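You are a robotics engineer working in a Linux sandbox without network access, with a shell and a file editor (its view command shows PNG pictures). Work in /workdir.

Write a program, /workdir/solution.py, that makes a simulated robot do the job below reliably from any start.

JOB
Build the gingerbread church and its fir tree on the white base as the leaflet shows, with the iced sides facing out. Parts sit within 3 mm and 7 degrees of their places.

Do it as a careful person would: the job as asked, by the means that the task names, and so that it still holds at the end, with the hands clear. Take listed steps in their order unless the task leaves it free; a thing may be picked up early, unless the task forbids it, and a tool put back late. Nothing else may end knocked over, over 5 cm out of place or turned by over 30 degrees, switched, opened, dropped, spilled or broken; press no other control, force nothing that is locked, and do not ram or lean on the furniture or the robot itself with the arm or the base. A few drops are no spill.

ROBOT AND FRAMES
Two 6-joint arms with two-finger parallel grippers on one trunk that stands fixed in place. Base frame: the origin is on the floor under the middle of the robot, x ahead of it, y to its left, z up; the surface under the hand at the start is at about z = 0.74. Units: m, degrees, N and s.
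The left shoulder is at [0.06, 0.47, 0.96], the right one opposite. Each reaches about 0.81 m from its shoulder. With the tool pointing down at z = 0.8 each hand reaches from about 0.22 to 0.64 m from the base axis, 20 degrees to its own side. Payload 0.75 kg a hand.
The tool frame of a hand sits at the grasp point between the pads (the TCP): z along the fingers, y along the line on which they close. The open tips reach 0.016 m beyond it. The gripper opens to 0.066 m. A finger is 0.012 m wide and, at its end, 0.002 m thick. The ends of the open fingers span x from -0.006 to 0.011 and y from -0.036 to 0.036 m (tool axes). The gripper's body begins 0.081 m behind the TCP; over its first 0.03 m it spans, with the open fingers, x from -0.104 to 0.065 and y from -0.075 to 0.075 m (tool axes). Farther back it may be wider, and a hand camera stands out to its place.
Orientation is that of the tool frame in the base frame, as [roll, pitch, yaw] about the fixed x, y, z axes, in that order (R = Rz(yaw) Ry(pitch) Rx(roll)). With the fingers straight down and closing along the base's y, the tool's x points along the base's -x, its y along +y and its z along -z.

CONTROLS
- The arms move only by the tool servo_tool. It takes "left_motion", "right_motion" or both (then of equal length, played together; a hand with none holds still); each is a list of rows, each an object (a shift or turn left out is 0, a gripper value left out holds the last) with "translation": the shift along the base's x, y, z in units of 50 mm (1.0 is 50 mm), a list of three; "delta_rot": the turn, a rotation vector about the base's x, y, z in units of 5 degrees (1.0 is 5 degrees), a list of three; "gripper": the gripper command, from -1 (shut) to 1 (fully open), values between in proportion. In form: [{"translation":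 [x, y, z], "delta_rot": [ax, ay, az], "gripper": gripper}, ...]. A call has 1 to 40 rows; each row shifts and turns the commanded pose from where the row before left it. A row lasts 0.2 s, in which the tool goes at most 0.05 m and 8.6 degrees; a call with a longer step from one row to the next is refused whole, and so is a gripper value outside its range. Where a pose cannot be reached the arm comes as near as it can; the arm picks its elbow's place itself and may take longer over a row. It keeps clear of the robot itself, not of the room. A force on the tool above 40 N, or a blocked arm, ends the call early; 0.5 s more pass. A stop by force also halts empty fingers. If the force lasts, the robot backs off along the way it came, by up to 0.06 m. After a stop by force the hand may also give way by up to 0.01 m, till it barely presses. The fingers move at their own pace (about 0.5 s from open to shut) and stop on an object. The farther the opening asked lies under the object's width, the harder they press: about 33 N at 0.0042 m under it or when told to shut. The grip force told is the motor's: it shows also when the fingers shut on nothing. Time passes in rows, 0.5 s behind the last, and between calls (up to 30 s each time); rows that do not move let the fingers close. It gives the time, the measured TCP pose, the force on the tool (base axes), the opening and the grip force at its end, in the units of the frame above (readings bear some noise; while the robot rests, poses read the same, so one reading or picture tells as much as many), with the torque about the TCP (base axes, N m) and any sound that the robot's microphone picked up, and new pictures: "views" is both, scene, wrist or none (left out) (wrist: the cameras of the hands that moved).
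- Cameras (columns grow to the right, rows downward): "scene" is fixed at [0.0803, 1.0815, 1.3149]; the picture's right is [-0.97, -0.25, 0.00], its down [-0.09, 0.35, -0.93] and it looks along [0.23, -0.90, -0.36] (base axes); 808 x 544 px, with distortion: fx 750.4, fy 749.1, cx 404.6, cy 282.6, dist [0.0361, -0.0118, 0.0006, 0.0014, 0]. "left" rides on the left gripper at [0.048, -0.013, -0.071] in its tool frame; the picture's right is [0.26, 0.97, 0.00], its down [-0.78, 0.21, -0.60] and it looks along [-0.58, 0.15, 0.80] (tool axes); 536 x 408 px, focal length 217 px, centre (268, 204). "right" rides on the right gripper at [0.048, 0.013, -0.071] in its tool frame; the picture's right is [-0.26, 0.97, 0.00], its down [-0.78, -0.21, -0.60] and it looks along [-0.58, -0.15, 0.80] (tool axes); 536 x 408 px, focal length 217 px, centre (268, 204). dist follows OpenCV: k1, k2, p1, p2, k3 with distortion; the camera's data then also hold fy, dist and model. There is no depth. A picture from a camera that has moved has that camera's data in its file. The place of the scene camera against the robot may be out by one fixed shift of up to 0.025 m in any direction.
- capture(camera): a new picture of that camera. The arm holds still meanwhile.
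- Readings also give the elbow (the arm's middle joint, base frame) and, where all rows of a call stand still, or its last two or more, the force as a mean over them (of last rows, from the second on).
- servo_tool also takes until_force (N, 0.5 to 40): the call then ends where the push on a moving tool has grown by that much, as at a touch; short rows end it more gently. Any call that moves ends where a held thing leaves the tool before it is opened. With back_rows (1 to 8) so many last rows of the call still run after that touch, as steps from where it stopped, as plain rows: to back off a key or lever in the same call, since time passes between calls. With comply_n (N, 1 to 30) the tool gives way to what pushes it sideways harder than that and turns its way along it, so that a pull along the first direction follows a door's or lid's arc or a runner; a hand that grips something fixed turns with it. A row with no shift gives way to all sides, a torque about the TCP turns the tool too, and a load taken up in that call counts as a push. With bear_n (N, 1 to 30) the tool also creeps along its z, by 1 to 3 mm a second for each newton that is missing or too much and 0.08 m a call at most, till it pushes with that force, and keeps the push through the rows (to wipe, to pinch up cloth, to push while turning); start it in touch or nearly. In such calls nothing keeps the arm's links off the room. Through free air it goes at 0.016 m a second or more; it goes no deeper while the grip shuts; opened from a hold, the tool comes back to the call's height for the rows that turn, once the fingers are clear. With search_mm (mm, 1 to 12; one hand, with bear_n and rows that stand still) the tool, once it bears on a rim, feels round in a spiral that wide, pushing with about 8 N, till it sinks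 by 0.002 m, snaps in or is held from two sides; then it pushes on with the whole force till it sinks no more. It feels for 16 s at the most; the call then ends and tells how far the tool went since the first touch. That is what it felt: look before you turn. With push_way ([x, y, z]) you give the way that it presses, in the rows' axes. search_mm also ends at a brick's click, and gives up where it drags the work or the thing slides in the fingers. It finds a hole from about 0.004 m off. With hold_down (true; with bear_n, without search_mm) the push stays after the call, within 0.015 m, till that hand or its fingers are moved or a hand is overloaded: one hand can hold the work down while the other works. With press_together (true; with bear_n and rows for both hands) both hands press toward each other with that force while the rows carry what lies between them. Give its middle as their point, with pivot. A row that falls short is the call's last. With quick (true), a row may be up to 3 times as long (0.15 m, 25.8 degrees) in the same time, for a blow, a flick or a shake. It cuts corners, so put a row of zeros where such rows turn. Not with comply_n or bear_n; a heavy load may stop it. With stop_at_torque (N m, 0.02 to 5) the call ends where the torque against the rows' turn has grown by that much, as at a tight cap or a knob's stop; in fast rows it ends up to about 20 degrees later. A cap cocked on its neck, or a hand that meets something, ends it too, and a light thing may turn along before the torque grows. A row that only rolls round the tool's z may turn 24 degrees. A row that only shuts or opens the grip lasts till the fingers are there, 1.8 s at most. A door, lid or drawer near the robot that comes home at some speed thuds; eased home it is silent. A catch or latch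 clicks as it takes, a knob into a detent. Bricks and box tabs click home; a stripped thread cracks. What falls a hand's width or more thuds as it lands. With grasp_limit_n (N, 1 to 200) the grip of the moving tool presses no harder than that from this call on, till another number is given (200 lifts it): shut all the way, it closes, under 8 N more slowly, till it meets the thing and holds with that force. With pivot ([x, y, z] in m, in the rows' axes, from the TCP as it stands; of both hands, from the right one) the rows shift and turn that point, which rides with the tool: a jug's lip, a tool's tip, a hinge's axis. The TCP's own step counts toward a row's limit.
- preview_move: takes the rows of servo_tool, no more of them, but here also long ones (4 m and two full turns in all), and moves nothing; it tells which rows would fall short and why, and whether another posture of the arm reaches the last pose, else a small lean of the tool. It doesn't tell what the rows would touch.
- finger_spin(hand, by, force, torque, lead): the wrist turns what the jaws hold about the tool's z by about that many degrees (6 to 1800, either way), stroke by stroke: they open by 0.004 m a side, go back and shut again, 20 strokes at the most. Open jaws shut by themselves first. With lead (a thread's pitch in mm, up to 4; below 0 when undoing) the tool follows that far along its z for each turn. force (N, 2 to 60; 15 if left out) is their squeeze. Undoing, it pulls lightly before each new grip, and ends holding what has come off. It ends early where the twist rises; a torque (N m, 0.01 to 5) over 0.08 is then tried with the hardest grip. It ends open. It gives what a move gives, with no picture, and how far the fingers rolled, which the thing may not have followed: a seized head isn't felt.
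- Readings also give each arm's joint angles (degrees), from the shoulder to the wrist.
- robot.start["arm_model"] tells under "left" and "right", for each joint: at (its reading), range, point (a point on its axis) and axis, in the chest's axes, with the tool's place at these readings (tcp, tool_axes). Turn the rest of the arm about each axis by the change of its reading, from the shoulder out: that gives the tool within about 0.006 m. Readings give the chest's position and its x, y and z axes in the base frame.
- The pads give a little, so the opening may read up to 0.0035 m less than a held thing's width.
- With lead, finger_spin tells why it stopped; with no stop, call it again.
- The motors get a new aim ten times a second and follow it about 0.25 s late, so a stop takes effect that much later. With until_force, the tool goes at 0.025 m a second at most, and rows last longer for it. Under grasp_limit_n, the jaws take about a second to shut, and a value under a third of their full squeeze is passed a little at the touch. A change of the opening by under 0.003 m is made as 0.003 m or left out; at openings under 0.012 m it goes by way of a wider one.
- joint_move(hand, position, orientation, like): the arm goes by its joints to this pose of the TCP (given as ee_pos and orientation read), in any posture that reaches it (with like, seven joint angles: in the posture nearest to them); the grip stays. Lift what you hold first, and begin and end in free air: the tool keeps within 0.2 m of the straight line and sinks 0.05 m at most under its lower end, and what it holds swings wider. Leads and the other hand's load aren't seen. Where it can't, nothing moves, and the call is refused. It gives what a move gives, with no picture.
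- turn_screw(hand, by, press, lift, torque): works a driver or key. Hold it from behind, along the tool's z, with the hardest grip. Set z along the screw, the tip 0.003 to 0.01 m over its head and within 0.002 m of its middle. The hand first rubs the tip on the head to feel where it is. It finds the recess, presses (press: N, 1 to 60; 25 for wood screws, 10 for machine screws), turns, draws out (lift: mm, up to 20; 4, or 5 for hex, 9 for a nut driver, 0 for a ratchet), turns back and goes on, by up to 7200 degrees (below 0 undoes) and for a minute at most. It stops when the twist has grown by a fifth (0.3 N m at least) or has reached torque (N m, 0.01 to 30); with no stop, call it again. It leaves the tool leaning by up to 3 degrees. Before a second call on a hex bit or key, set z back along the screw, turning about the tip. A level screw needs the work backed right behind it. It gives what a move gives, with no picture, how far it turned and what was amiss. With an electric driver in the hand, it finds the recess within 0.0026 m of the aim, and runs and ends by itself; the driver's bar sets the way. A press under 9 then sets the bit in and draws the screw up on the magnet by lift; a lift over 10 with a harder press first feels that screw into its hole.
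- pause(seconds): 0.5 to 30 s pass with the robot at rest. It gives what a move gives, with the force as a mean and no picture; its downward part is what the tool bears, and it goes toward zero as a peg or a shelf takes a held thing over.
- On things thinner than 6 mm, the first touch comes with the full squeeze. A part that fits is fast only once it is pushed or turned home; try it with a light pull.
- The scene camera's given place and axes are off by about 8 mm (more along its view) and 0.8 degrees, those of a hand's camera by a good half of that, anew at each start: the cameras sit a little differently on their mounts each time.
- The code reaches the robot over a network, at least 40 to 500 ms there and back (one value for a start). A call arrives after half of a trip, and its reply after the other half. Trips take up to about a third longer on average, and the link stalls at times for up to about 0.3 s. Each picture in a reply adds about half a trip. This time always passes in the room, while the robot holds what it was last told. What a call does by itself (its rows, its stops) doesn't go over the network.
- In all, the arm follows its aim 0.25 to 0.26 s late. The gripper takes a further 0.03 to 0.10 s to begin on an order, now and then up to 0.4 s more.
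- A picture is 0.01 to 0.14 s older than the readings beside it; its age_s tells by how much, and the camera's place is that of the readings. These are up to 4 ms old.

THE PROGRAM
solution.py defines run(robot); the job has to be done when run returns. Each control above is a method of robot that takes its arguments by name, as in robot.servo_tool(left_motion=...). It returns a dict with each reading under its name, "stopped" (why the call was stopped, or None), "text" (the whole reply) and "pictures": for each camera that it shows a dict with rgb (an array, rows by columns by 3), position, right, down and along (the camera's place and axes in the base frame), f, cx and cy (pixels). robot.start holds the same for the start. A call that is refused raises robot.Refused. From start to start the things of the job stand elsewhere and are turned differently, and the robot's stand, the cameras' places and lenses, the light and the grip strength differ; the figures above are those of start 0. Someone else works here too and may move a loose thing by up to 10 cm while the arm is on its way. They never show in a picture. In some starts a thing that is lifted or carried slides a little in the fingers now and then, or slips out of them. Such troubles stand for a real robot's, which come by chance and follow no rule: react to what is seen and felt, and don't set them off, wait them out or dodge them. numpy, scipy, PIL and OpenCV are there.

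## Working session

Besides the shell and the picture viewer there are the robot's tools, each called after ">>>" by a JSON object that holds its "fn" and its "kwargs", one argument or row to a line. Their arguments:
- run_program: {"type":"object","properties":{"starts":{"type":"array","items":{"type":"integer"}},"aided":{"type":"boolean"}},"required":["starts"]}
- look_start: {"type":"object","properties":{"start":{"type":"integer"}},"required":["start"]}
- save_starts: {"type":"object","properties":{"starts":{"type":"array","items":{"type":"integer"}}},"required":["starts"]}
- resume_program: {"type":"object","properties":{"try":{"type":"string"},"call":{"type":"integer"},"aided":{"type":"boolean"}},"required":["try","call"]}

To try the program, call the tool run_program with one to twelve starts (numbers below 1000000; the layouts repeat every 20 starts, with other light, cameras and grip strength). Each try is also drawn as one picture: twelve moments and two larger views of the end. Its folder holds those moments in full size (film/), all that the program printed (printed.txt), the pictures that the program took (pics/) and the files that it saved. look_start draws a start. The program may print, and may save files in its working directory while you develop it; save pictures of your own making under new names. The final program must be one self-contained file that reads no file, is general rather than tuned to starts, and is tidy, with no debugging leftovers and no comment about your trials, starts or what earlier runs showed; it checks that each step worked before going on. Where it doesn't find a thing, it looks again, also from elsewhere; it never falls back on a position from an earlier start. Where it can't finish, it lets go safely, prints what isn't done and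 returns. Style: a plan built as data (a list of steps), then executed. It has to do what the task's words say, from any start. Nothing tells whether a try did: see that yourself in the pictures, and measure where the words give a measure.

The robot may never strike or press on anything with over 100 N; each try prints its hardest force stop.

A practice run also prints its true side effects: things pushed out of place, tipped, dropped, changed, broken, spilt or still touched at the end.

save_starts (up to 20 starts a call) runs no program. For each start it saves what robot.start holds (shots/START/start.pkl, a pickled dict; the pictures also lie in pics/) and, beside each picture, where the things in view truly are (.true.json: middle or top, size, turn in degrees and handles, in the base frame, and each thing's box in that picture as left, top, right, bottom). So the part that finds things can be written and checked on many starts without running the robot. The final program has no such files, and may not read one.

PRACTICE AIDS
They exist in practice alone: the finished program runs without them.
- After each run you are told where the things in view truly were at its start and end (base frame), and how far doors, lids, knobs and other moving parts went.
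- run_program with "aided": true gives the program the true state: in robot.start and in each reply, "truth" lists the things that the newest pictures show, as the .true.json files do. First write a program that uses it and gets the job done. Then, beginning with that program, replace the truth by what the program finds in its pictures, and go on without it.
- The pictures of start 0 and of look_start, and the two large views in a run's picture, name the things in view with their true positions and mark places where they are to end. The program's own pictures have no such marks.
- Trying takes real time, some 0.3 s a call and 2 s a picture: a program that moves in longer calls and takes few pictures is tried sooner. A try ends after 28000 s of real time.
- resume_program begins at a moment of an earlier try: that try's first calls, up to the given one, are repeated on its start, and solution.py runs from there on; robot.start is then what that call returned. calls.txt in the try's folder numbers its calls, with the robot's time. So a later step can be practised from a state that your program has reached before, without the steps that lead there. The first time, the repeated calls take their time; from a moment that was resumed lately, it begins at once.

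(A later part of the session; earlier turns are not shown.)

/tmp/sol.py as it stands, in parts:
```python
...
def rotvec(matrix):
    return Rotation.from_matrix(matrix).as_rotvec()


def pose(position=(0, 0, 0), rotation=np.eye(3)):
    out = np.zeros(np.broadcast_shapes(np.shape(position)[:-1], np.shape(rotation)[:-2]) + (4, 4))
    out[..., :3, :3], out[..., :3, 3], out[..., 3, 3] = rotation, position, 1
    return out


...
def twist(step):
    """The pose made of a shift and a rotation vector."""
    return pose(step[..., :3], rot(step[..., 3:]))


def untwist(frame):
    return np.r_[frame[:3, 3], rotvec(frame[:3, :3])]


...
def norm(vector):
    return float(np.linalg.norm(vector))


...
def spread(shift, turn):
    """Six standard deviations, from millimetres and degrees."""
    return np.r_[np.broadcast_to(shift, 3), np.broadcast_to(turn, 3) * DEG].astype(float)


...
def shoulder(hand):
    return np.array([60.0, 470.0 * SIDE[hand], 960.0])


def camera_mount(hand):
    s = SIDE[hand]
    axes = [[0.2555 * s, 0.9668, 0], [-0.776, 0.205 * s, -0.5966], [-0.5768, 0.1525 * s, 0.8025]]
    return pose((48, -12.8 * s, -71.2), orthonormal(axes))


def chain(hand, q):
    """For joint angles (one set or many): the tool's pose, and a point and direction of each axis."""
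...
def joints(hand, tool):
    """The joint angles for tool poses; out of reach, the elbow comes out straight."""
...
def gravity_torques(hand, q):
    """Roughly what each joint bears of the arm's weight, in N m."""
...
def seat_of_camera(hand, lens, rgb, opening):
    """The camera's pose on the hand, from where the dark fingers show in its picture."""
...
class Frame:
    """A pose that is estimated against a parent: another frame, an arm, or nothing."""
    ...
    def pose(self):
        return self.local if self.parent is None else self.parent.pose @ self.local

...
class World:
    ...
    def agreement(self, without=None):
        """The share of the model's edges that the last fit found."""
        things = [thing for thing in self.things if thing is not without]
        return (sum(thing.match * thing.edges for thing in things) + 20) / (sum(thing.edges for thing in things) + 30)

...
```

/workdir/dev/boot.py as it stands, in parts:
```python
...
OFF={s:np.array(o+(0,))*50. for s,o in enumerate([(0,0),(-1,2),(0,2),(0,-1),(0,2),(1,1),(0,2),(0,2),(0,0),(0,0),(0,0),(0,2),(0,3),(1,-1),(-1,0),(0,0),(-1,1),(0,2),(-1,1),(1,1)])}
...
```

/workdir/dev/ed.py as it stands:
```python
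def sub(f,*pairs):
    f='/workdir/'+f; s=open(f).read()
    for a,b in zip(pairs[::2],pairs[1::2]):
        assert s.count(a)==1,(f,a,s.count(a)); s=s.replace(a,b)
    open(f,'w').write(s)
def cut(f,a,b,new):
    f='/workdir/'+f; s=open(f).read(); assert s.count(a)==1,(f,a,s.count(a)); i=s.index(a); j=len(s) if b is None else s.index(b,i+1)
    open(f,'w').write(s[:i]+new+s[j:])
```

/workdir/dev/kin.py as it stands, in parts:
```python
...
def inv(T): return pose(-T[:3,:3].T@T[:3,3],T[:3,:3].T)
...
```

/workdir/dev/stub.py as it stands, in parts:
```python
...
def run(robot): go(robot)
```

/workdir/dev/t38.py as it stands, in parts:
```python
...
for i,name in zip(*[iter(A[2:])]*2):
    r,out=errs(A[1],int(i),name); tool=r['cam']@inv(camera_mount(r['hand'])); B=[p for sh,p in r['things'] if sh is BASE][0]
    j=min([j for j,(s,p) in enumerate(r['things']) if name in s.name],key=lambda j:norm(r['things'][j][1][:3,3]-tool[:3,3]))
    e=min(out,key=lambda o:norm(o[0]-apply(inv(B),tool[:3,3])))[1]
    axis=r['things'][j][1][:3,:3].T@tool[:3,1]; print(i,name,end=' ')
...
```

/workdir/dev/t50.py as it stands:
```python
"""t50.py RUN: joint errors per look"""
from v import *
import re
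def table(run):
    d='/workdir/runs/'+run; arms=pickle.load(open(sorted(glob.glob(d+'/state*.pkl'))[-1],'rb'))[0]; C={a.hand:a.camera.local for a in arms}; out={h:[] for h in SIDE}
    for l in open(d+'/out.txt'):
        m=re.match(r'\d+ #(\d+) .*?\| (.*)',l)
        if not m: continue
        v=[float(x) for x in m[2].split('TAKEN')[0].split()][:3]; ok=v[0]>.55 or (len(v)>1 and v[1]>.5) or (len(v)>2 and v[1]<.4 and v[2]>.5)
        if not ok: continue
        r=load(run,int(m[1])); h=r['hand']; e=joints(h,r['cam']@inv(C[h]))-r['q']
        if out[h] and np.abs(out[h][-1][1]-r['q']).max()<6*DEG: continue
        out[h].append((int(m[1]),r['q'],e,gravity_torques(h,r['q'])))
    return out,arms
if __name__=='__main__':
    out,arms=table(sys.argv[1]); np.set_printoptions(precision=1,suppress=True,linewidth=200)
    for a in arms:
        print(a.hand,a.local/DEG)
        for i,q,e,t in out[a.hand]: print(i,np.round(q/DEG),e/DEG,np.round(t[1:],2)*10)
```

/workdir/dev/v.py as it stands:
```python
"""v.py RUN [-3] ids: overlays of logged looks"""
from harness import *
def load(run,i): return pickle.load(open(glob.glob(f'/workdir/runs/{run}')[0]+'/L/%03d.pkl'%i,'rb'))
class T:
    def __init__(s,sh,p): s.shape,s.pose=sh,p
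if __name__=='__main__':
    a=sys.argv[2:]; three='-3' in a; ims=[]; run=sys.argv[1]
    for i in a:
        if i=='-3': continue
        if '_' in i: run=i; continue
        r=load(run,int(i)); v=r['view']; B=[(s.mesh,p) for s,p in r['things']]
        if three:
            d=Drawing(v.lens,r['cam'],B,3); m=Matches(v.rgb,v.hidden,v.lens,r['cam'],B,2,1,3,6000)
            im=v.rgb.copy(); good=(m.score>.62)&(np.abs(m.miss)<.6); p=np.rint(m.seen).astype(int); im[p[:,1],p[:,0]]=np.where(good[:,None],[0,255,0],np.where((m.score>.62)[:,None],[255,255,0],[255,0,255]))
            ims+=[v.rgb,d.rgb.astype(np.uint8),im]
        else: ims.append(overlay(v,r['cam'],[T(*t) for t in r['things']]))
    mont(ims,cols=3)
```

```bash
cd /workdir/dev && python - <<'EOF'
from ed import *
sub('dev/t50.py',"e=joints(h,r['cam']@inv(C[h]))-r['q']","""B=[p for sh,p in r['things'] if sh is BASE]
        if not B: continue
        o=OFF[int(run.split('start')[-1])%20]; G=at(460+o[0],-50+o[1],750,-90)@inv(B[0]); T=G@r['cam']@inv(C[h]); e=joints(h,T)-r['q']""",
"gravity_torques(h,r['q'])))","gravity_torques(h,r['q']),T,gap(B[0],G@B[0])))","for i,q,e,t in out[a.hand]: print(i,np.round(q/DEG),e/DEG,np.round(t[1:],2)*10)","for i,q,e,t,T,G in out[a.hand]: print(i,np.round(q/DEG),e/DEG,np.round(t[1:5],2)*10,gap(T,chain(a.hand,q)[0])[:3],G[:3],'%.2f'%(G[5]/DEG))")
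EOF
python t50.py 021_start33;  python t50.py 021_start23 | awk 'NR%2==1'
```

```text
left [-0.9 -0.1  1.1  3.  -2.8  2.2  0.  -0.  -0.4 -0.1 -0.3 -0. ]
2 [-56.  34.  52.   0.  95. -56.] [-2.  -1.4  2.3  2.8 -3.8  1.1] [79.6 35.8 -0.  -0.1] [-4.1 -9.2  1.2] [19.8 11.2 -1.1] 1.83
8 [-58.  40.  55.   1.  83. -58.] [-2.2 -1.3  2.2  2.9 -4.   0.8] [83.6 36.1 -0.2  0.2] [ -5.8 -11.1   2.2] [23.4  4.3  0. ] -1.99
9 [-42.  45.  42.  -8.  80. -79.] [-2.1 -4.1  7.6  3.3 -7.4  1.4] [88.5 37.5  0.9  1.6] [-7.  -7.6  1.5] [21.3  5.4 -1.1] -1.37
11 [-38.   8. 107.  -2.  62. -17.] [-3.6 -2.5  3.1  3.8 -4.1 -1.6] [53.  33.3  0.2  0.4] [-9.9 -8.6  2.2] [20.6  5.5 -1.5] -1.14
16 [ -33.   31.  102. -105.   37.   22.] [-2.3 -1.1  2.1 -0.5 -3.   5.1] [72.  31.   2.9 -3.8] [-16.5  -5.5  -7.2] [14.4  2.1 -2.7] -0.25
24 [ -46.   42.   84. -114.   25.    2.] [-2.3 -1.   1.9 -2.  -2.8  6.7] [84.  34.7  2.1 -3.7] [-17.5  -5.9  -5.6] [13.9  1.6 -1.9] -0.26
51 [-73.  58.  57.  75.  57.  62.] [-2.2 -0.3  0.1  2.4 -1.1  1.7] [92.7 35.6 -5.  -1.5] [-20.7 -18.4   8.2] [12.8 -1.5 -0.5] -0.49
60 [-78.  52.  53.  55.  65.  79.] [-2.1 -0.1 -0.4  2.7 -1.2  1.4] [91.1 36.5 -4.9 -0. ] [-16.8 -16.1  10.5] [12.7 -1.7  0.1] -0.62
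65 [-19.  50.  39.  -2.  94.  68.] [-1.4 -5.   9.   3.  -6.7  1.4] [89.2 35.6  0.3 -0.4] [-5.6 -0.9  1.5] [12.7 -1.7  0.4] -0.58
66 [-19.  50.  47.  -3.  86.  68.] [-1.3 -4.2  7.4  3.  -6.1  1.5] [89.  35.5  0.3 -0.3] [-4.4 -0.8  1.9] [12.7 -1.6  0.4] -0.56
68 [-39.  10. 101. -50.  64. -66.] [-2.2 -1.8  2.1  2.6 -4.1  1.9] [57.4 35.1  4.4 -0.3] [-7.  -2.2 -4.4] [12.6 -1.6  0.5] -0.55
72 [ -31.   29.  105. -104.   39.   23.] [-2.  -1.3  2.5 -0.5 -2.7  5.2] [70.2 30.3  3.  -3.9] [-16.3  -2.9  -7.5] [12.5 -1.4  0.8] -0.48
214 [-94.  18. 102.  83.  59. -44.] [-3.   1.  -2.5  0.8 -0.6  3.3] [63.9 34.  -5.1 -2.5] [-28.3 -18.9   7.8] [13.6  0.   0.5] -0.52
right [-3.1  1.   0.2  5.4  1.9 -1.3  0.  -0.  -1.  -3.  -2.6 -0. ]
3 [13.  1. 92.  0. 88. 13.] [-2.8 -0.7  0.1  6.9  1.3 -2. ] [48.9 35.8 -0.  -0.1] [-6.4  5.2  5.3] [24.3  6.2 -4.6] -1.64
4 [ 21.  -7. 124. -16.  58. -19.] [-2.9 -0.6 -0.5  6.9  2.1 -2.5] [37.  32.8  1.4  0.5] [-9.   0.7  1.1] [23.7  5.  -0.5] -1.50
5 [ 1. 16. 93.  7. 64.  8.] [-2.7  0.9 -1.1  7.5  1.8 -2.7] [63.  34.7 -0.7  0.7] [2.1 2.8 2.2] [24.9  5.1  0.7] -2.34
6 [26. 24. 80.  3. 65. 34.] [-2.5 -1.4  1.4  7.3  0.2 -2.2] [71.8 36.1 -0.3  1.3] [-5.4 -1.2  6.9] [24.5  4.6  0.3] -2.37
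7 [ 42.   7. 106.  -6.  60.  14.] [-2.3 -1.1  0.4  7.   1.4 -1.9] [53.3 33.9  0.5  0.8] [-8.5 -0.6  4.5] [23.8  3.9  0.4] -2.15
12 [-6. 42. 65. 13. 75. 78.] [-2.6 -0.1 -0.7  6.7  1.1 -1.8] [83.1 34.1 -1.4 -0.4] [ 3.9 -2.7 10.7] [14.8  2.2 -3.2] -0.33
13 [-5. 42. 73. 14. 69. 77.] [-2.6  0.1 -1.   6.7  1.3 -1.8] [81.4 32.3 -1.4 -0.5] [ 5.6 -2.5  9.8] [14.8  2.1 -3.4] -0.34
15 [  46.   38.   72.  -21.   56. -126.] [-2.3 -1.1  0.5  5.8  1.2 -1.5] [82.3 35.7  1.9  1.5] [ -0.8 -11.6   2. ] [14.6  2.  -2.7] -0.34
20 [ 19.  44.  58.  -6.  77. 108.] [-2.4 -0.7  0.1  6.6  0.2 -1.6] [85.7 35.2  0.7  0. ] [-0.3 -0.7  4.9] [14.1  1.8 -2.3] -0.23
21 [ 18.  45.  65.  -7.  71. 108.] [-2.3 -0.3 -0.4  6.5  0.5 -1.6] [84.6 33.8  0.7 -0.1] [ 0.3 -0.4  3.9] [14.   1.8 -2.4] -0.25
23 [31. 40. 64. -6. 79. 33.] [-2.3 -0.7  0.2  7.   1.2 -1.6] [82.4 34.3  0.7 -0.5] [-5.5  0.3  4.9] [14.   1.7 -2.2] -0.27
26 [31. 39. 72. -7. 67. 32.] [-2.3 -0.6 -0.1  7.2  1.4 -1.9] [80.9 33.7  0.7  0.2] [-4.7 -0.7  4.4] [14.1  1.7 -1.7] -0.25
30 [ 33.  35.  80. -12.  58.  36.] [-2.3 -0.5 -0.3  7.3  1.6 -2.1] [77.9 33.4  1.1  0.8] [-4.7 -2.4  2.7] [14.   1.6 -1.4] -0.29
37 [ 36.  31.  91. -24.  44.  47.] [-2.1 -0.5 -0.4  7.6  1.4 -2.4] [73.6 32.7  1.6  1.3] [-4.  -5.4 -0. ] [13.9  0.3 -1.1] -0.44
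42 [ 37.  29.  97. -33.  35.  56.] [-2.  -0.5 -0.3  7.9  1.1 -2.7] [71.1 31.9  1.8  1.5] [-2.6 -8.6 -1.2] [13.3 -0.5 -1.1] -0.42
46 [ 41.  21. 109. -54.  29.  79.] [-2.  -0.6 -0.1  7.7  0.5 -2.6] [63.7 30.7  2.   0.5] [ -0.4 -12.8  -2.1] [13.2 -0.6 -1.3] -0.49
47 [  8.  25.  98. -21.  58. -73.] [-2.3  0.  -1.   5.8  2.3 -1.6] [66.5 29.9  1.7 -0.4] [-6.2 -2.9  0.4] [13.3 -0.8 -2. ] -0.49
48 [  7.  29. 101. -19.  51. -75.] [-2.3  0.1 -1.   5.8  2.1 -1.5] [67.4 27.8  1.3 -0.3] [-4.9 -3.7  0.5] [13.3 -0.9 -2.2] -0.49
50 [ 32.  46.  52.  -0.  74. 145.] [-2.  -1.2  0.7  5.9 -0.2 -1.3] [88.  36.6  0.   0.9] [-0.1 -1.   8.7] [12.9 -1.2 -2.3] -0.47
52 [ 31.  52.  53.   3.  71. 119.] [-2.  -0.9  0.5  6.3 -0.1 -1.5] [90.  35.4 -0.3  0.5] [1.  0.8 9. ] [12.8 -1.5 -0.5] -0.53
56 [ 19.  27.  95.  -5.  59. 108.] [-2.2  0.1 -1.4  6.5  1.4 -1.8] [68.5 30.7  0.5 -0. ] [2.1 2.6 4.9] [12.7 -1.7 -0.2] -0.59
59 [ 39.  36.  68.  -7.  77. 104.] [-2.  -0.4 -0.6  6.2  0.8 -1.4] [79.9 34.6  0.7 -0.2] [-1.9  2.2  5.4] [12.7 -1.7 -0.3] -0.61
61 [ 39.  39.  74.  -6.  67. 103.] [-2.  -0.4 -0.6  6.5  0.8 -1.6] [80.3 33.1  0.6  0. ] [-1.3  2.3  5.3] [12.7 -1.8  0.1] -0.63
62 [27. 32. 96. 37. 45. 87.] [-2.5 -0.3 -0.5  6.9  1.4 -2.3] [72.  29.7 -2.3  0.1] [11.9 -0.8 14. ] [12.7 -1.8  0.4] -0.63
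69 [ 82.  21.  78. -42.  57.  36.] [-2.1 -1.9  1.2  7.8  0.7 -2.1] [71.1 38.5  3.8  1.8] [  0.3 -14.6  -4.3] [12.5 -1.5  0.6] -0.53
70 [ 79.  27.  73. -45.  54.  37.] [-2.1 -2.1  1.6  7.7  0.4 -2. ] [76.7 38.8  3.8  1.8] [  1.8 -15.2  -4.5] [12.5 -1.4  0.6] -0.50
left [-2.1 -0.1  0.5  4.  -1.4 -0.2  0.   0.1 -0.3  0.1  0.1  0. ]
9 [-37.  13. 100. -10.  72. -31.] [-2.1  0.  -0.3  4.1 -0.8 -0.7] [58.1 32.4  1.1 -0.7] [ 2.  -2.1 -0.6] [-3.  -0.5 -1. ] -0.21
15 [  2.   6. 121. -48.  73. -34.] [-1.9 -0.7  0.6  4.4 -1.5 -0.3] [45.9 28.   3.9 -2.8] [-9.1  1.5 -9.4] [-3.7 -1.1 -1.6] -0.52
21 [-33.  40.  63. -48.  62. -94.] [-2.  -0.4  0.5  4.3 -1.9 -0.2] [85.  37.2  4.3  0.7] [-6.5 -6.4 -6.9] [-3.7 -1.5 -3.1] -0.53
36 [-74.  59.  37.  47.  68. 158.] [-1.9  0.6 -1.7  4.2 -0.7  0.2] [95.5 37.9 -4.6  1. ] [-10.1 -15.3  14.9] [-3.5 -1.5 -3.4] -0.43
50 [  5.  34.  88. -57.  75. -63.] [-1.7 -0.6  0.9  4.4 -1.7  0.2] [73.9 30.2  4.7 -2.6] [ -9.   -4.7 -11.2] [-3.4 -1.6 -3.7] -0.43
57 [ -6.  37.  88. -62.  65. -65.] [-1.8 -0.6  0.9  4.2 -1.8  0.3] [76.2 30.3  4.5 -2.4] [-10.5  -5.5 -10.6] [-3.1 -1.4 -3.6] -0.46
64 [-27.  58.  37. -47.  86. -80.] [-1.9 -0.9  1.5  4.3 -2.2  0.2] [93.2 35.8  4.9 -0.3] [-5.4 -6.8 -9.8] [-3.2 -1.3 -3.9] -0.48
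68 [-41.  41.  78.  24.  91.  40.] [-2.1 -0.2  0.2  4.3 -1.1 -0.6] [76.7 28.  -2.4 -3.5] [ 5.6 -7.4  4.7] [-3.2 -1.3 -3.9] -0.49
74 [ -30.   54.   45.  -44.   75. -120.] [-1.9 -0.5  0.9  4.3 -2.1 -0. ] [92.1 36.7  4.5  0.3] [-4.9 -6.8 -8.4] [-3.2 -1.2 -3.9] -0.48
80 [-49.  44.  52. -26.  63.  47.] [-2.1 -0.4  0.3  5.  -1.8 -0.9] [88.7 38.4  2.6  2.2] [-4.6 -6.3 -2. ] [-3.1 -1.1 -4. ] -0.51
95 [-34.  44.  60. -63.  65. -68.] [-1.9 -0.4  0.5  4.1 -1.8  0.1] [87.2 37.1  5.3 -0.2] [ -9.3  -7.5 -10.1] [-3.  -1.2 -3.6] -0.44
127 [-25.  55.  51. -73.  83. -88.] [-1.9 -0.6  1.1  4.1 -1.9  0.5] [91.  34.8  6.2 -1.7] [-11.5  -9.5 -14. ] [-3.  -1.1 -3.8] -0.47
133 [-57.  44.  80.  11.  84.  26.] [-2.2 -0.  -0.4  4.1 -0.9 -0.7] [77.  26.8 -1.  -3.2] [ 2.4 -8.4  2.2] [-3.1 -1.  -3.8] -0.58
139 [ -46.   45.   62.    2.   82. -138.] [-2.1 -0.2  0.2  4.2 -1.6 -0.8] [84.4 33.2 -0.3 -1.1] [ 1.1 -7.4  1.8] [-3.1 -1.  -3.7] -0.58
146 [-27.  57.  48. -73.  81. -91.] [-1.9 -0.6  1.2  4.  -2.1  0.5] [92.1 35.4  6.2 -1.4] [-11.3 -10.1 -13.9] [-3.  -0.8 -3.6] -0.54
151 [-41.  18. 118.   4.  53.  44.] [-2.5 -0.3  0.3  4.5 -1.4 -1.2] [53.8 24.3 -0.2 -1. ] [ 2.  -5.4  1. ] [-3.  -0.9 -3.6] -0.58
157 [-11.  27. 114. -73.  55. -51.] [-2.  -0.5  0.7  3.8 -1.8  0.4] [61.5 23.9  3.3 -3.6] [-14.1  -5.   -9. ] [-3.  -1.  -3.7] -0.46
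163 [ -37.   35.   66.  -53.   54. -108.] [-2.  -0.3  0.4  4.1 -2.1 -0. ] [83.  38.5  4.3  1.3] [-7.6 -7.4 -6.4] [-3.  -1.  -3.6] -0.51
right [-1.   0.9 -0.3  1.7  1.8  3.   0.   0.   0.  -0.5 -0.6  0. ]
5 [ 46.  -5. 119.  -4.  58.  37.] [-1.4  0.7 -0.4  1.9  1.4  1.8] [40.5 33.8  0.4  0.9] [-0.4 -4.2 -2.9] [-3.2 -0.5  0.1] -0.42
7 [ 54.  40.  54.  -9.  73. 105.] [-1.   0.6 -0.5  1.7  1.6  2.1] [85.  37.5  1.   1.5] [ 1.1 -6.3 -5. ] [-3.  -0.8 -0.3] -0.13
11 [ 11.  -6. 127.  32.  59.  66.] [-1.1  1.1 -1.3  2.1  2.   2.1] [37.3 31.3 -2.6 -0.5] [3.2 2.1 3.7] [-3.7 -1.2 -0.8] -0.56
13 [23. 29. 81. 43. 64. 78.] [-1.1  0.9 -1.3  2.1  2.2  2.3] [74.6 35.3 -3.9  0. ] [ 3.  -1.8  3.7] [-3.7 -1.2 -1.5] -0.54
17 [-4. 28. 87.  8. 65. 79.] [-0.8  1.1 -1.7  2.4  2.2  2. ] [71.4 32.8 -0.8 -0. ] [1.3 1.6 0.5] [-3.7 -1.4 -2.8] -0.53
25 [ 18.  32.  79.  -2.  69. 104.] [-0.9  0.9 -1.4  2.   2.   2.2] [75.4 33.8  0.2  0.1] [-0.5 -1.6 -1. ] [-3.6 -1.5 -3.2] -0.50
28 [33. 28. 84. -2. 67. 30.] [-1.1  0.7 -1.   1.8  2.   2.2] [72.2 33.6  0.2  0.1] [-0.5 -3.8 -1.2] [-3.6 -1.6 -3.3] -0.47
33 [ 27.  23. 109. -18.  47. -55.] [-1.2  0.6 -0.9  1.6  1.9  2.2] [61.5 27.1  1.1  0. ] [-0.3 -6.3 -1.3] [-3.6 -1.4 -3.1] -0.42
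35 [ 34.  33.  73.   4.  65. 144.] [-1.   0.7 -1.   1.9  1.7  2.2] [78.5 35.9 -0.4  1.1] [ 0.6 -3.5 -1.5] [-3.6 -1.5 -3.1] -0.42
41 [ -1.  15. 112.  -2.  51.  87.] [-0.8  0.7 -1.   2.2  1.7  2.2] [56.3 28.8  0.2  0.2] [-0.7  0.7 -0.7] [-3.4 -1.5 -3.6] -0.44
44 [ 41.  27.  82.  -2.  70. 103.] [-1.1  0.7 -0.8  1.8  1.7  2.2] [72.2 34.1  0.2  0.1] [-0.2 -3.9 -1.7] [-3.4 -1.5 -3.6] -0.45
54 [30. 48. 51. 26. 84. 79.] [-1.   1.  -1.7  1.9  2.3  2.6] [87.7 35.2 -3.  -0.5] [ 1.  -3.1  2.5] [-3.3 -1.5 -3.6] -0.44
62 [74. 14. 81. -8. 64. 22.] [-1.   0.4  0.   1.6  1.6  2.2] [64.4 38.3  0.8  2.4] [ 2.2 -6.2 -6.4] [-3.2 -1.4 -3.9] -0.48
71 [76. 12. 78. -9. 71. 22.] [-0.9  0.4  0.   1.5  1.6  2.3] [62.2 38.3  1.1  2.3] [ 1.2 -5.7 -6.6] [-3.2 -1.3 -4. ] -0.48
76 [ 36.  38.  64.  27.  61. -67.] [-1.   0.8 -1.2  1.6  2.1  2.4] [83.8 37.2 -2.7  1.6] [ 2.1 -4.1 -0. ] [-3.1 -1.2 -4. ] -0.52
84 [ 56.  38.  87. -11.  81. -19.] [-1.1  0.7 -0.6  1.2  1.9  2.6] [73.  26.5  1.  -3. ] [ 0.  -6.6 -0.6] [-3.  -1.2 -3.6] -0.47
87 [ 22.  54.  43.  35.  94. 132.] [-1.   1.6 -2.7  2.2  2.8  2.8] [90.2 34.5 -3.9 -1.3] [ 1.7 -3.2  3.9] [-3.  -1.2 -3.6] -0.43
91 [  67.   35.   86.   -9.   49. -142.] [-1.3  0.5  0.   1.4  1.1  2.1] [76.3 31.8  0.7  1. ] [ 4.8 -8.7 -5.5] [-3.  -1.2 -3.7] -0.45
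99 [ 30.   7. 140. -27.  44. -43.] [-1.4  0.6 -0.8  1.4  2.1  2.5] [38.3 18.6  1.1 -1.6] [-1.7 -6.5  0.4] [-3.  -1.2 -3.6] -0.43
101 [ 30.   1. 139. -24.  50. -48.] [-1.4  0.7 -0.8  1.4  1.8  2.5] [35.5 22.3  1.3 -1.4] [-1.9 -5.3 -0.1] [-3.  -1.1 -3.5] -0.43
103 [ 13. -21. 137.  -4.  53. -73.] [-1.4  0.8 -0.7  2.1  1.4  1.9] [23.1 33.5  0.4  1.2] [-1.3 -0.8 -0.7] [-3.  -1.1 -3.4] -0.42
105 [ 51. -47. 154. -20.  65. -50.] [-2.4  0.7 -0.3  1.6  0.9  1.1] [-0.4 35.5  2.   0.8] [-2.2 -4.8 -2.1] [-3.  -1.1 -3.5] -0.42
107 [ 27.  13. 142. -33.  36. 140.] [-1.5  0.5 -0.8  1.8  1.8  2. ] [39.9 14.5  0.9 -1.7] [-1.5 -6.8  0.1] [-3.  -1.2 -3.9] -0.45
109 [ 31.  25.  85.  18.  61. -70.] [-1.1  0.8 -1.   1.7  2.   2.3] [71.2 35.1 -1.7  1. ] [ 1.3 -3.  -0.1] [-3.  -1.2 -3.9] -0.45
116 [ 49.  28.  89. -30.  53. -28.] [-1.1  0.6 -0.7  1.4  1.9  2.3] [72.1 33.7  2.4  0.7] [  2.3 -10.   -4. ] [-3.  -1.2 -3.9] -0.45
124 [ -9.  23. 126.  25.  41.  44.] [-0.9  0.5 -0.9  2.4  1.9  2.2] [52.3 17.8 -1.  -1.4] [2.8 1.9 2.4] [-3.  -1.1 -3.8] -0.47
137 [ 21.  23. 123.  94.  57.  -7.] [-1.5  0.6 -0.9  1.3  2.2  2.5] [56.9 22.8 -3.2 -4.8] [10.2 -3.6  6.9] [-3.1 -1.  -3.7] -0.63
145 [ 64.  31.  86. -73.  52. -77.] [-1.2  0.5 -0.1  1.1  1.5  2.6] [76.2 34.8  4.6 -1.5] [  8.7 -14.3  -5.6] [-3.  -0.8 -3.6] -0.53
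149 [ 66.  29.  91. -71.  52. -77.] [-1.2  0.4 -0.   1.1  1.4  2.7] [73.7 34.1  4.4 -1.5] [  8.5 -13.2  -5.1] [-3.  -0.8 -3.6] -0.58
161 [ 68.  13. 110. -94.  43. -72.] [-1.1  0.6 -0.1  0.8  1.8  2.9] [59.5 34.5  3.9 -2.8] [ 11.1 -11.6  -3.3] [-3.1 -1.  -3.6] -0.51
```

>>> {"fn": "save_starts", "kwargs": {
  "starts": [33,23]
}}

```text
shots/33: start.pkl, pics/000_scene.true.json, pics/000_right.true.json, pics/000_left.true.json
shots/23: start.pkl, pics/000_scene.true.json, pics/000_right.true.json, pics/000_left.true.json
```

```bash
cd /workdir/dev && python - <<'EOF'
from harness import *
for s in (33,23,13):
    r=pickle.load(open(f'/workdir/shots/{s}/start.pkl','rb')); w=World()
    class R: start=r
    print(s,r['chest position'],r['chest axes'])
    for h in SIDE:
        a=Arm(R,w,h); print(h,np.round(a.q/DEG,1),r[h+'_joint angles'],r['arm_model'][h]['joints'][0] if 'joints' in r['arm_model'][h] else str(r['arm_model'][h])[:200], r['pictures'][h]['f'], np.round(seat_of_camera(h,a.view.lens,a.view.rgb,a.opening)[:3,3]-camera_mount(h)[:3,3],1))
EOF
cat > t51.py <<'EOF'
from t50 import *
np.set_printoptions(precision=1,suppress=True,linewidth=200)
for run in sys.argv[1:]:
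    try: out,arms=table(run)
    except Exception as e: print(run,e); continue
    print(run,out['right'][-1][-1][:3],'%.2f'%(out['right'][-1][-1][5]/DEG))
    for a in arms:
        E=np.array([o[2] for o in out[a.hand]])/DEG; print('  ',a.hand[0],np.median(E,0),E.std(0),'|',a.local/DEG,untwist(inv(camera_mount(a.hand))@a.camera.local)/[1,1,1,DEG,DEG,DEG])
EOF
python t51.py 017_start1 017_start12 017_start19 017_start3 018_start1 018_start12 019_start22 019_start32 020_start25 020_start40 021_start23 021_start33
```

```text
33 [0.0, 0.0, 0.9599] [[1.0, -0.0002, 0.0], [0.0002, 1.0, 0.0], [0.0, 0.0, 1.0]]
left [-55.8  34.3  52.3   0.1  94.5 -55.4] [55.8, 34.4, 0.0, 51.9, 0.0, 94.7, 55.4] {'at': [55.82, 34.42, 0.0, 51.93, 0.04, 94.67, 55.44], 'range': [[-175.0, 175.0], [-104.0, 70.0], [0.0, 0.0], [2.0, 178.0], [-175.0, 175.0], [-105.0, 126.0], [-175.0, 175.0]], 'point': [[0.06, 0.47, - 216.9 [ 0.2  3.5 -3.8]
right [12.7  1.  92.3  0.  87.4 12.7] [12.8, 1.1, 0.0, 92.2, -0.1, 87.5, 12.7] {'at': [12.76, 1.11, 0.0, 92.19, -0.12, 87.47, 12.66], 'range': [[-175.0, 175.0], [-104.0, 70.0], [0.0, 0.0], [2.0, 178.0], [-175.0, 175.0], [-105.0, 126.0], [-175.0, 175.0]], 'point': [[0.06, -0.47,  216.9 [ 1. -1.  3.]
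23 [0.0, -0.0001, 0.96] [[1.0, 0.0, 0.0], [0.0, 1.0, 0.0], [0.0, 0.0, 1.0]]
left [-57.3  42.1  39.4  -0.1  99.5 -57.1] [57.3, 42.6, 0.0, 38.3, 0.1, 100.1, 57.0] {'at': [57.27, 42.57, 0.0, 38.33, 0.06, 100.14, 56.97], 'range': [[-175.0, 175.0], [-104.0, 70.0], [0.0, 0.0], [2.0, 178.0], [-175.0, 175.0], [-105.0, 126.0], [-175.0, 175.0]], 'point': [[0.06, 0.47,  216.9 [ 6.4  3.6 -5.3]
right [ 28.2 -16.  113.   -0.1  83.9  28.1] [28.2, -16.1, 0.0, 113.0, -0.1, 83.8, 28.0] {'at': [28.2, -16.05, 0.0, 113.04, -0.06, 83.84, 28.01], 'range': [[-175.0, 175.0], [-104.0, 70.0], [0.0, 0.0], [2.0, 178.0], [-175.0, 175.0], [-105.0, 126.0], [-175.0, 175.0]], 'point': [[0.06, -0.47 216.9 [-5.1 -2.8  7. ]
13 [0.0001, 0.0, 0.9601] [[1.0, 0.0, 0.0], [0.0, 1.0, 0.0], [0.0, 0.0, 1.0]]
left [-57.6  42.8  43.2  -0.1  95.  -57.4] [57.6, 43.0, 0.0, 42.8, 0.0, 95.3, 57.2] {'at': [57.57, 42.97, 0.0, 42.77, 0.05, 95.31, 57.24], 'range': [[-175.0, 175.0], [-104.0, 70.0], [0.0, 0.0], [2.0, 178.0], [-175.0, 175.0], [-105.0, 126.0], [-175.0, 175.0]], 'point': [[0.06, 0.47, - 216.9 [ 2.5 -3.9 -0.5]
right [ 29.3 -14.  104.1  -0.1  90.6  29.2] [29.3, -13.9, 0.0, 104.0, -0.1, 90.6, 29.2] {'at': [29.34, -13.93, 0.0, 104.03, -0.1, 90.62, 29.22], 'range': [[-175.0, 175.0], [-104.0, 70.0], [0.0, 0.0], [2.0, 178.0], [-175.0, 175.0], [-105.0, 126.0], [-175.0, 175.0]], 'point': [[0.06, -0.47 216.9 [-0.3  0.8  3.3]
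017_start1 [-3.8 10.2  1.5] 2.73
   l [ 0.3  0.1 -0.3 -0.8  0.3 -1.3] [0.4 0.4 0.3 0.2 0.5 0.5] | [ 1.2 -0.8 -0.6 -0.9  0.7 -1.3  0.   0.1  0.3  0.4 -0.7 -0. ] [ 0.1  3.3 -9.7 -0.4 -0.3  0.1]
   r [-0.9 -1.6  1.2  3.8 -1.9  1. ] [0.6 0.6 1.2 0.2 1.3 0.7] | [-1.3  1.5  0.1  4.1 -1.4 -0.4  0.  -0.1 -0.3 -1.1  0.8  0. ] [-2.8  2.3 -3.2 -0.2 -0.5 -0.6]
017_start12 [-2.7  4.5 -1.2] 0.61
   l [-0.   0.9 -1.   1.2  2.  -1.2] [0.4 0.1 0.3 0.2 0.4 0.6] | [ 0.1 -0.2  0.   1.3  1.5 -1.8  0.   0.   0.1  0.3 -0.3 -0. ] [ 4.3  4.9  0.7 -0.7 -0.1 -0. ]
   r [-0.5 -0.4  0.4  2.  -0.8  1.3] [0.1 0.1 0.3 0.1 0.2 0.1] | [-0.1  0.1  0.   2.  -1.   1.1  0.  -0.   0.   0.5  0.4 -0. ] [ 4.7  0.2  7.1 -0.   0.  -0. ]
017_start19 [-7.5 -0.2 -1.4] -0.80
   l [-0.6  0.9 -1.1  2.3  1.4 -5.6] [0.3 0.3 0.6 0.2 0.5 0.5] | [-0.8 -0.2 -0.1  2.3  0.9 -5.8  0.   0.   0.2  1.1 -0.4 -0. ] [ 3.9 -2.4 -7.1  0.3 -0.3 -0.3]
   r [-0.7  0.7  0.2  1.4 -0.2  1.9] [1.1 1.1 1.6 0.4 1.1 1.4] | [ 0.1 -0.7  0.7  1.4 -0.9  2.8  0.   0.   0.2  1.9 -0.4  0. ] [ -5.8   0.1 -10.6   0.8   0.2   0. ]
017_start3 [-3.7  0.4  0.9] -0.16
   l [-1.9 -0.1 -0.1  4.6 -1.6 -0.9] [0.1 0.2 0.4 0.1 0.2 0.1] | [-1.9 -0.1 -1.8  4.6 -0.8 -0.2  0.   0.   0.3 -0.6  0.7 -0. ] [ 2.5 -4.2 -1.2  0.2  0.1  0.2]
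   r [-1.   1.  -0.7  1.   0.9  2.3] [0.2 0.2 0.4 0.3 0.3 0.3] | [-1.   0.9 -0.6  1.6  1.7  2.6  0.  -0.1  0.1 -1.2 -0.2  0. ] [ 5.3 -2.3 13.9 -0.6 -0.   0.4]
018_start1 Grip.__new__() missing 1 required positional argument: 'cost'
018_start12 Grip.__new__() missing 1 required positional argument: 'cost'
019_start22 Grip.__new__() missing 1 required positional argument: 'cost'
019_start32 Grip.__new__() missing 1 required positional argument: 'cost'
020_start25 Grip.__new__() missing 1 required positional argument: 'cost'
020_start40 Grip.__new__() missing 1 required positional argument: 'cost'
021_start23 [-2.9 -1.  -3.6] -0.50
   l [-2.  -0.2  0.2  4.3 -1.6 -0.4] [0.2 0.4 0.8 0.3 0.5 0.5] | [-2.1 -0.1  0.5  4.  -1.4 -0.2  0.   0.1 -0.3  0.1  0.1  0. ] [ 5.1 -0.7 -6.2 -0.3 -0.1 -0.3]
   r [-1.1  0.6 -0.8  1.7  1.8  2.2] [0.2 0.2 0.5 0.4 0.3 0.3] | [-1.   0.9 -0.3  1.7  1.8  3.   0.   0.   0.  -0.5 -0.6  0. ] [-0.1  1.4  8.9 -0.1 -0.2 -0.3]
021_start33 [12.5 -1.4  0.6] -0.50
   l [-2.2 -1.3  2.2  2.7 -3.8  1.5] [0.6 1.7 3.2 1.7 2.1 2.1] | [-0.9 -0.1  1.1  3.  -2.8  2.2  0.  -0.  -0.4 -0.1 -0.3 -0. ] [ 2.5  3.3 -2.2 -0.3  0.5 -0.3]
   r [-2.3 -0.6 -0.3  6.9  1.2 -1.8] [0.3 0.6 0.8 0.6 0.6 0.4] | [-3.1  1.   0.2  5.4  1.9 -1.3  0.  -0.  -1.  -3.  -2.6 -0. ] [-2.  -3.2  7.3 -0.7 -0.  -1. ]
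```

```bash
cd /workdir/dev && cat common.py | cut -c1-260; ls; grep -n "t[0-9]*\.py" /workdir/*.md 2>/dev/null | head
```

```text
import sys; sys.path[:0]=['/workdir/src','/workdir/dev']
import os; os.environ['OPENBLAS_NUM_THREADS']='1'
from g_world import *
import pickle,time,json
from mont import mont
np.set_printoptions(precision=2,suppress=True,linewidth=200)
OFF={s:np.array(o+(0,))*50. for s,o in enumerate([(0,0),(-1,2),(0,2),(0,-1),(0,2),(1,1),(0,2),(0,2),(0,0),(0,0),(0,0),(0,2),(0,3),(1,-1),(-1,0),(0,0),(-1,1),(0,2),(-1,1),(1,1)])}
LAY=[(GABLE,530,-270),(GABLE,530,-415),(LONG_WALL,440,-285),(LONG_WALL,440,-425),(NARROW_WALL,530,340),(NARROW_WALL,530,255),(WIDE_WALL,530,165),(WIDE_WALL,425,325),(SPIRE_FOOT,425,170),(SPIRE_TOP,425,245),(TREE_FOOT,315,210),(TREE_TOP,315,310),(ROOF,300,-150)
def lidof(s):
    t=[t for c in ['scene','right'] for t in json.load(open(f'/workdir/shots/{s}/pics/000_{c}.true.json'))['things'] if 'lid' in t['name']][0]
    return at(t['centre'][0]*1000,t['centre'][1]*1000,0,t['yaw'])
def furnish(w,off,lid):
    flat=spread((1.5,1.5,.1),(.1,.1,1.5))
    w.mat=w.add(MAT,None,at(0,0,750),spread((.01,.01,3),.02))
    w.base=w.add(BASE,w.mat,at(460+off[0],-50+off[1],0,-90),flat)
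    for sh,x,y in LAY:
        T=at(x+off[0],y+off[1],0,-90)
        if sh.stand: t=w.add(sh,w.add(sh.stand,w.mat,T,flat),at(0,0,sh.raised),spread((.4,.3,.1),(.7,.1,.5))); t.stand=t.parent
        else: w.add(sh,w.mat,T,flat)
    w.add(LID,w.mat,lid,flat)
def overlay(view,cam,things,k=1,hid=True):
    fa,_,col,own=render(view.lens.scaled(k),cam,[(t.shape.mesh,t.pose) for t in things]); im=cv2.resize(view.rgb,fa.shape[::-1],interpolation=cv2.INTER_CUBIC)
    o=own[fa]; e=(o!=np.roll(o,1,0))|(o!=np.roll(o,1,1))
    if hid: e&=cv2.resize(view.hidden.astype(np.uint8),fa.shape[::-1])==0
    im[e]=(im[e]*.3+np.array([255,0,255])*.7).astype(np.uint8); return im
def e6(v): return '[%s | %s]'%(' '.join('%.2f'%x for x in v[:3]),' '.join('%.2f'%(x/DEG) for x in v[3:]))
P.json
V.pkl
W.pkl
__pycache__
armfit.py
ba.py
boot.py
build.py
cmp44.py
common.py
ed.py
ev.py
ev2.py
fake.py
fing.pkl
fing.py
fing2.py
fing3.pkl
fing3.py
harness.py
kin.py
lg.sh
mont.py
plot.py
pmodel.py
r1.py
r2.py
ramp11.pkl
ramp4.pkl
rect.py
s.sh
show.py
slides.py
slides2.py
slides3.py
stub.py
survey.py
t1.py
t10.py
t11.py
t12.py
t13.py
t14.py
t15.py
t16.py
t17.py
t18.py
t19.py
t2.py
t20.py
t21.py
t22.py
t23.py
t24.py
t25.py
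t26.py
t27.py
t28.py
t29.py
t3.py
t30.py
t31.py
t32.py
t33.py
t34.py
t35.py
t36.py
t37.py
t38.py
t39.py
t4.py
t40.py
t41.py
t42.py
t43.py
t44.py
t45.py
t46.py
t47.py
t5.py
t50.py
t51.py
t6.py
t7.py
t8.py
t9.py
v.py
z.py
```

```bash
cd /workdir/dev && cat armfit.py | cut -c1-220; cat t45.py | cut -c1-220; cat > t52.py <<'EOF'
"""t52.py RUN: pure-vision camera poses against true places -> /tmp/cams_RUN.pkl"""
from v import *
def cams(run):
    o=OFF[int(run.split('start')[-1])%20]; TR=[]
    for sh,x,y in LAY:
        T=at(x+o[0],y+o[1],750,-90); TR+=[(sh,T@at(0,0,sh.raised)),(sh.stand,T)]
    Bt=at(460+o[0],-50+o[1],750,-90); out=[]; last={}
    for i in range(len(glob.glob(f'/workdir/runs/{run}/L/*'))):
        r=load(run,i); B=[p for sh,p in r['things'] if sh is BASE]; h=r['hand']
        if not B or (h in last and np.abs(last[h]-r['q']).max()<10*DEG): continue
        G=Bt@inv(B[0]); w=World(); w.add(MAT,None,at(0,0,750),spread(.01,.01)); things=r['things'][1:]
        if len(things)<20: things=[(BASE,B[0])]+[(s,inv(G)@p) for s,p in TR if s]
        for sh,p in things:
            p=G@p; c=[T for s,T in TR if s is sh and norm(gap(T,p)[:3])<14]
            if sh is BASE: w.add(sh,None,p,spread((.3,.3,.05),.03))
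            elif c: w.add(sh,None,c[0],spread((.3,.3,.1),.2))
            else: w.add(sh,None,p,spread(5,3) if p[2,3]>760 else spread(.7,.7))
        cam=Frame(w,None,G@r['cam'],spread(12,3)); w.fit(r['view'],cam,WIDER); a=w.agreement(); C=w.covariance[np.ix_(cam.block,cam.block)]
        if a>.5: out.append((i,h,r['q'],cam.pose,C)); last[h]=r['q']
    pickle.dump(out,open(f'/tmp/cams_{run}.pkl','wb')); print(run,len(out))
for run in sys.argv[1:]: cams(run)
EOF
(python t52.py 021_start33 019_start22 018_start1 020_start40 & python t52.py 021_start23 019_start32 018_start12 017_start19; wait)
```

```text
from boot import *
import kin
from scipy.optimize import least_squares
def mm(T): T=T.copy();T[:3,3]*=1000;return T
def grav(h,q):
    T,P,A=kin.chain(h,q)
    com=[((P[1]+P[2])/2,.8,2),((P[2]+P[3])/2,.75,3),(P[3]+.085*T[:3,2],.85,6)]
    return sum(np.einsum('ij,ij->i',A,np.cross(c-P,[0,0,-9.81*m]))*(np.arange(6)<n) for c,m,n in com)
def model(x,h,q):
    return mm(kin.fk(h,q+x[:6]*DEG+x[6:12]*DEG*grav(h,q))@kin.MOUNT[h])@twist(np.r_[x[12:15],x[15:18]*DEG])
def qcam(v): return kin.ik(v['hand'],kin.cread(v['c'])@kin.inv(kin.MOUNT[v['hand']]),0)
def fitarm(V,h,show=True):
    V=[v for v in V if v['hand']==h]; Q=[qcam(v) for v in V]
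    def res(x): return np.r_[np.concatenate([gap(model(x,h,q),shifted(v['cam'],OFF[v['start']]))/spread(2,.5) for v,q in zip(V,Q)]),x/np.r_[[3]*6,[1]*6,[3]*3,[.4]*3]]
    x=least_squares(res,np.zeros(18),loss='soft_l1').x
    if show: print(h,x[:6],x[6:12],x[12:])
    return x
if __name__=='__main__':
    np.set_printoptions(precision=2,suppress=True,linewidth=200)
    V=pickle.load(open('V.pkl','rb')); B=list(kit(P).values())
    for h in ['left','right']:
        x=fitarm([v for v in V if v['run']=='004'],h)
        for v in V:
            if v['hand']!=h or v['run']!='004': continue
            c0=shifted(model(x,h,qcam(v)),-OFF[4]); v['cam'],m=locate(v['c']['rgb'],c0,B); e=gap(v['cam'],c0); v['q']=(m.w>.3).mean()
            if len(sys.argv)>1: print(v['i'],e[:3],e[3:]/DEG,len(m.w),round(v['q'],2))
    pickle.dump(V,open('V.pkl','wb'))
"""replay the survey of a run offline"""
from v import *
import j_find
run=sys.argv[1]; d=glob.glob(f'/workdir/runs/{run}')[0]
arms,_,_=pickle.load(open(d+'/state00.pkl','rb')); w=arms[0].world; old=[(t.shape,t.pose) for t in w.things]
n=[int(l.split('#')[1].split()[0]) for l in open(d+'/out.txt').read().split('STEP')[0].split('\n') if '#' in l]
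shots=[]
for i in n[-8:]:
    r=load(run,i); shots.append(Shot([a for a in arms if a.hand==r['hand']][0],r['q'],r['view']))
w.missing=[t for t in w.things[2:] if t.shape in GRIPS]; w.things=w.things[:2]
for t in w.missing+w.things: t.haunts=[]; t.stand=None
HOOK[0]=lambda *a:print(*map(fmt,a)); t0=time.time()
for seen in islice(sightings(w.missing,shots,spread(3,.6)),64):
    if seen.share>SURE: set_out(seen.guess,.35)
print(time.time()-t0,w.missing,[round(min(norm(gap(t.pose,p)[:3]) for s,p in old if s is t.shape),1) for t in w.things])
021_start23 84
019_start32 75
018_start12 42
017_start19 10
021_start33 33
019_start22 71
018_start1 67
020_start40 136
```

```bash
cd /workdir/dev && cat > t53.py <<'EOF'
from harness import *
from scipy.optimize import least_squares
np.set_printoptions(precision=1,suppress=True,linewidth=220)
def model(x,h,q):
    t=gravity_torques(h,q)
    e=x[:6]+x[6:12]*t+x[27:33]*np.sin(q)+x[33:39]*np.cos(q)+x[39:45]*np.tanh(t/.05)
    S=pose(shoulder(h)); return S@twist(x[18:24]*spread(1,1))@inv(S)@chain(h,q+e*DEG)[0]@camera_mount(h)@twist(x[12:18]*spread(1,1))
def fit(run,h,base=0,tilt=0,ecc=0,lash=0,sag=1):
    D=[d for d in pickle.load(open(f'/tmp/cams_{run}.pkl','rb')) if d[1]==h]; Q=np.array([d[2] for d in D]); Ti=np.array([inv(d[3]) for d in D])
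    L=np.array([np.linalg.cholesky(np.linalg.inv(d[4]+np.diag(spread(.6,.15)**2))).T for d in D])
    P=np.r_[[3]*6,np.array([.01,.1,.2,.6,.6,.01])*sag,[5]*3,[.4]*3,[base]*3,[tilt]*3,0,0,0,[ecc]*12,[lash]*6]; on=P>0
    def full(z): x=np.zeros(len(P)); x[on]=z*P[on]; return x
    def raw(z): M=Ti@model(full(z),h,Q); return np.c_[M[:,:3,3],rotvec(M[:,:3,:3])]
    res=lambda z:np.r_[np.einsum('nij,nj->ni',L,raw(z)).ravel(),z]
    r=least_squares(res,np.zeros(on.sum()),loss='soft_l1',f_scale=2); return full(r.x),2*r.cost/len(D)/6,len(D),raw(r.x),D
if __name__=='__main__':
  for run in sys.argv[1:]:
    for h in SIDE:
        R=[fit(run,h,**k) for k in ({},dict(base=8),dict(base=8,tilt=1),dict(ecc=.5),dict(lash=.5),dict(base=8,ecc=.5,lash=.5))]
        x=R[1][0]; print(run,h[0],R[0][2],' '.join('%.2f'%r[1] for r in R),x[:6],x[7:11],x[12:18],x[18:21],R[4][0][42:44])
EOF
python t53.py 021_start33 019_start22 018_start1 020_start40 021_start23 019_start32 018_start12
```

```text
021_start33 l 13 2.66 0.54 0.32 2.30 2.62 0.43 [-1.3  0.   0.   3.  -2.4  1.2] [ 0.  -0.1  0.3  0.2] [ 3.2  2.8 -1.9 -0.2 -0.1 -0.1] [-9.4 -0.2  0.5] [ 0.2 -0. ]
021_start33 r 20 1.64 0.80 0.32 1.48 1.64 0.71 [-1.6 -0.  -0.4  6.1  1.2 -1.8] [-0.  -0.1  0.6 -0.3] [-0.9 -2.6  3.7  0.1 -0.  -0.1] [ 1.4 -6.  -0.4] [ 0. -0.]
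019_start22 l 37 0.51 0.18 0.11 0.39 0.51 0.17 [ 0.2 -0.2  0.4 -0.5  0.4  0.4] [ 0.  -0.  -0.1  0. ] [-0.9 -2.4  4.8  0.1  0.   0. ] [ 2.7 -0.1  1.1] [-0. -0.]
019_start22 r 34 1.35 0.64 0.17 1.16 1.33 0.60 [ 1.   0.2 -0.3 -2.6  1.5  0.4] [-0.  -0.   0.4  0.1] [ 1.1  2.1  6.3  0.3 -0.2 -0.1] [ 3.7  1.2 -0.2] [-0.   0.1]
018_start1 l 33 0.29 0.21 0.13 0.26 0.29 0.20 [ 0.3 -0.1 -0.  -0.7  0.4 -1.1] [ 0.   0.  -0.1 -0.1] [  0.1   3.9 -10.4  -0.1  -0.   -0. ] [1.2 0.1 0.5] [ 0. -0.]
018_start1 r 34 1.51 0.29 0.17 0.99 1.50 0.26 [-1.  -0.2  0.1  3.5 -0.7  0.6] [ 0.  -0.1 -0.1 -0.1] [-2.4  3.9 -0.6  0.2  0.1  0.1] [-3.4 -3.5 -0.1] [0.1 0. ]
020_start40 l 64 0.65 0.60 0.44 0.61 0.65 0.57 [ 0.   0.4 -0.4 -0.   0.7 -2.2] [-0.   0.  -0.2 -0.3] [-0.2  3.6  2.2 -0.1  0.2  0.1] [0.7 0.  1.2] [-0. -0.]
020_start40 r 72 0.92 0.70 0.60 0.82 0.92 0.65 [-0.6  0.1 -0.2  2.3  0.7 -2.5] [-0.  -0.1  0.1  0.1] [ 0.5  1.9 -0.4  0.4  0.3  0.2] [-0.1 -2.2 -0.6] [ 0. -0.]
021_start23 l 34 1.59 0.34 0.15 1.52 1.57 0.32 [-1.4 -0.1 -0.   4.5 -1.3 -0.3] [ 0.  -0.1  0.4  0.2] [ 4.9 -0.8 -6.4 -0.  -0.  -0.1] [-5.1 -4.   0.1] [0.1 0.1]
021_start23 r 50 1.48 1.08 0.15 1.38 1.44 0.99 [-0.8  0.2 -0.6  1.9  1.7  2.2] [ 0.   0.1 -0.6 -0.5] [-0.2  1.5  8.   0.  -0.3 -0.1] [ 3.7 -0.7 -1.6] [-0.2 -0.1]
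019_start32 l 43 1.64 0.22 0.13 1.11 1.61 0.19 [-0.4  0.   0.1  1.4  1.6 -2.2] [ 0.  -0.   0.2  0.2] [ 0.1 -2.4 -1.9  0.  -0.1 -0.1] [ 5.5 -1.3  1.6] [-0.1 -0. ]
019_start32 r 32 0.76 0.19 0.12 0.55 0.74 0.18 [-0.6 -0.   0.1  2.1 -0.8  0.8] [ 0.  -0.1  0.   0. ] [-6.4  2.9 -2.1  0.3 -0.1 -0. ] [-2.9 -1.8  0.2] [0.1 0. ]
018_start12 l 24 1.34 0.23 0.15 0.92 1.34 0.21 [-0.4 -0.1 -0.3  1.3  1.6 -1.6] [0.  0.1 0.1 0. ] [ 4.   4.7  0.8 -0.8 -0.1 -0.1] [ 5.3 -1.1  0.6] [-0.  0.]
018_start12 r 18 0.62 0.14 0.10 0.54 0.62 0.13 [-0.7 -0.1  0.1  2.1 -0.8  1. ] [-0.  -0.   0.1  0. ] [ 5.1  0.1  7.1 -0.1 -0.1 -0.1] [-2.5 -1.4 -0.4] [ 0. -0.]
```

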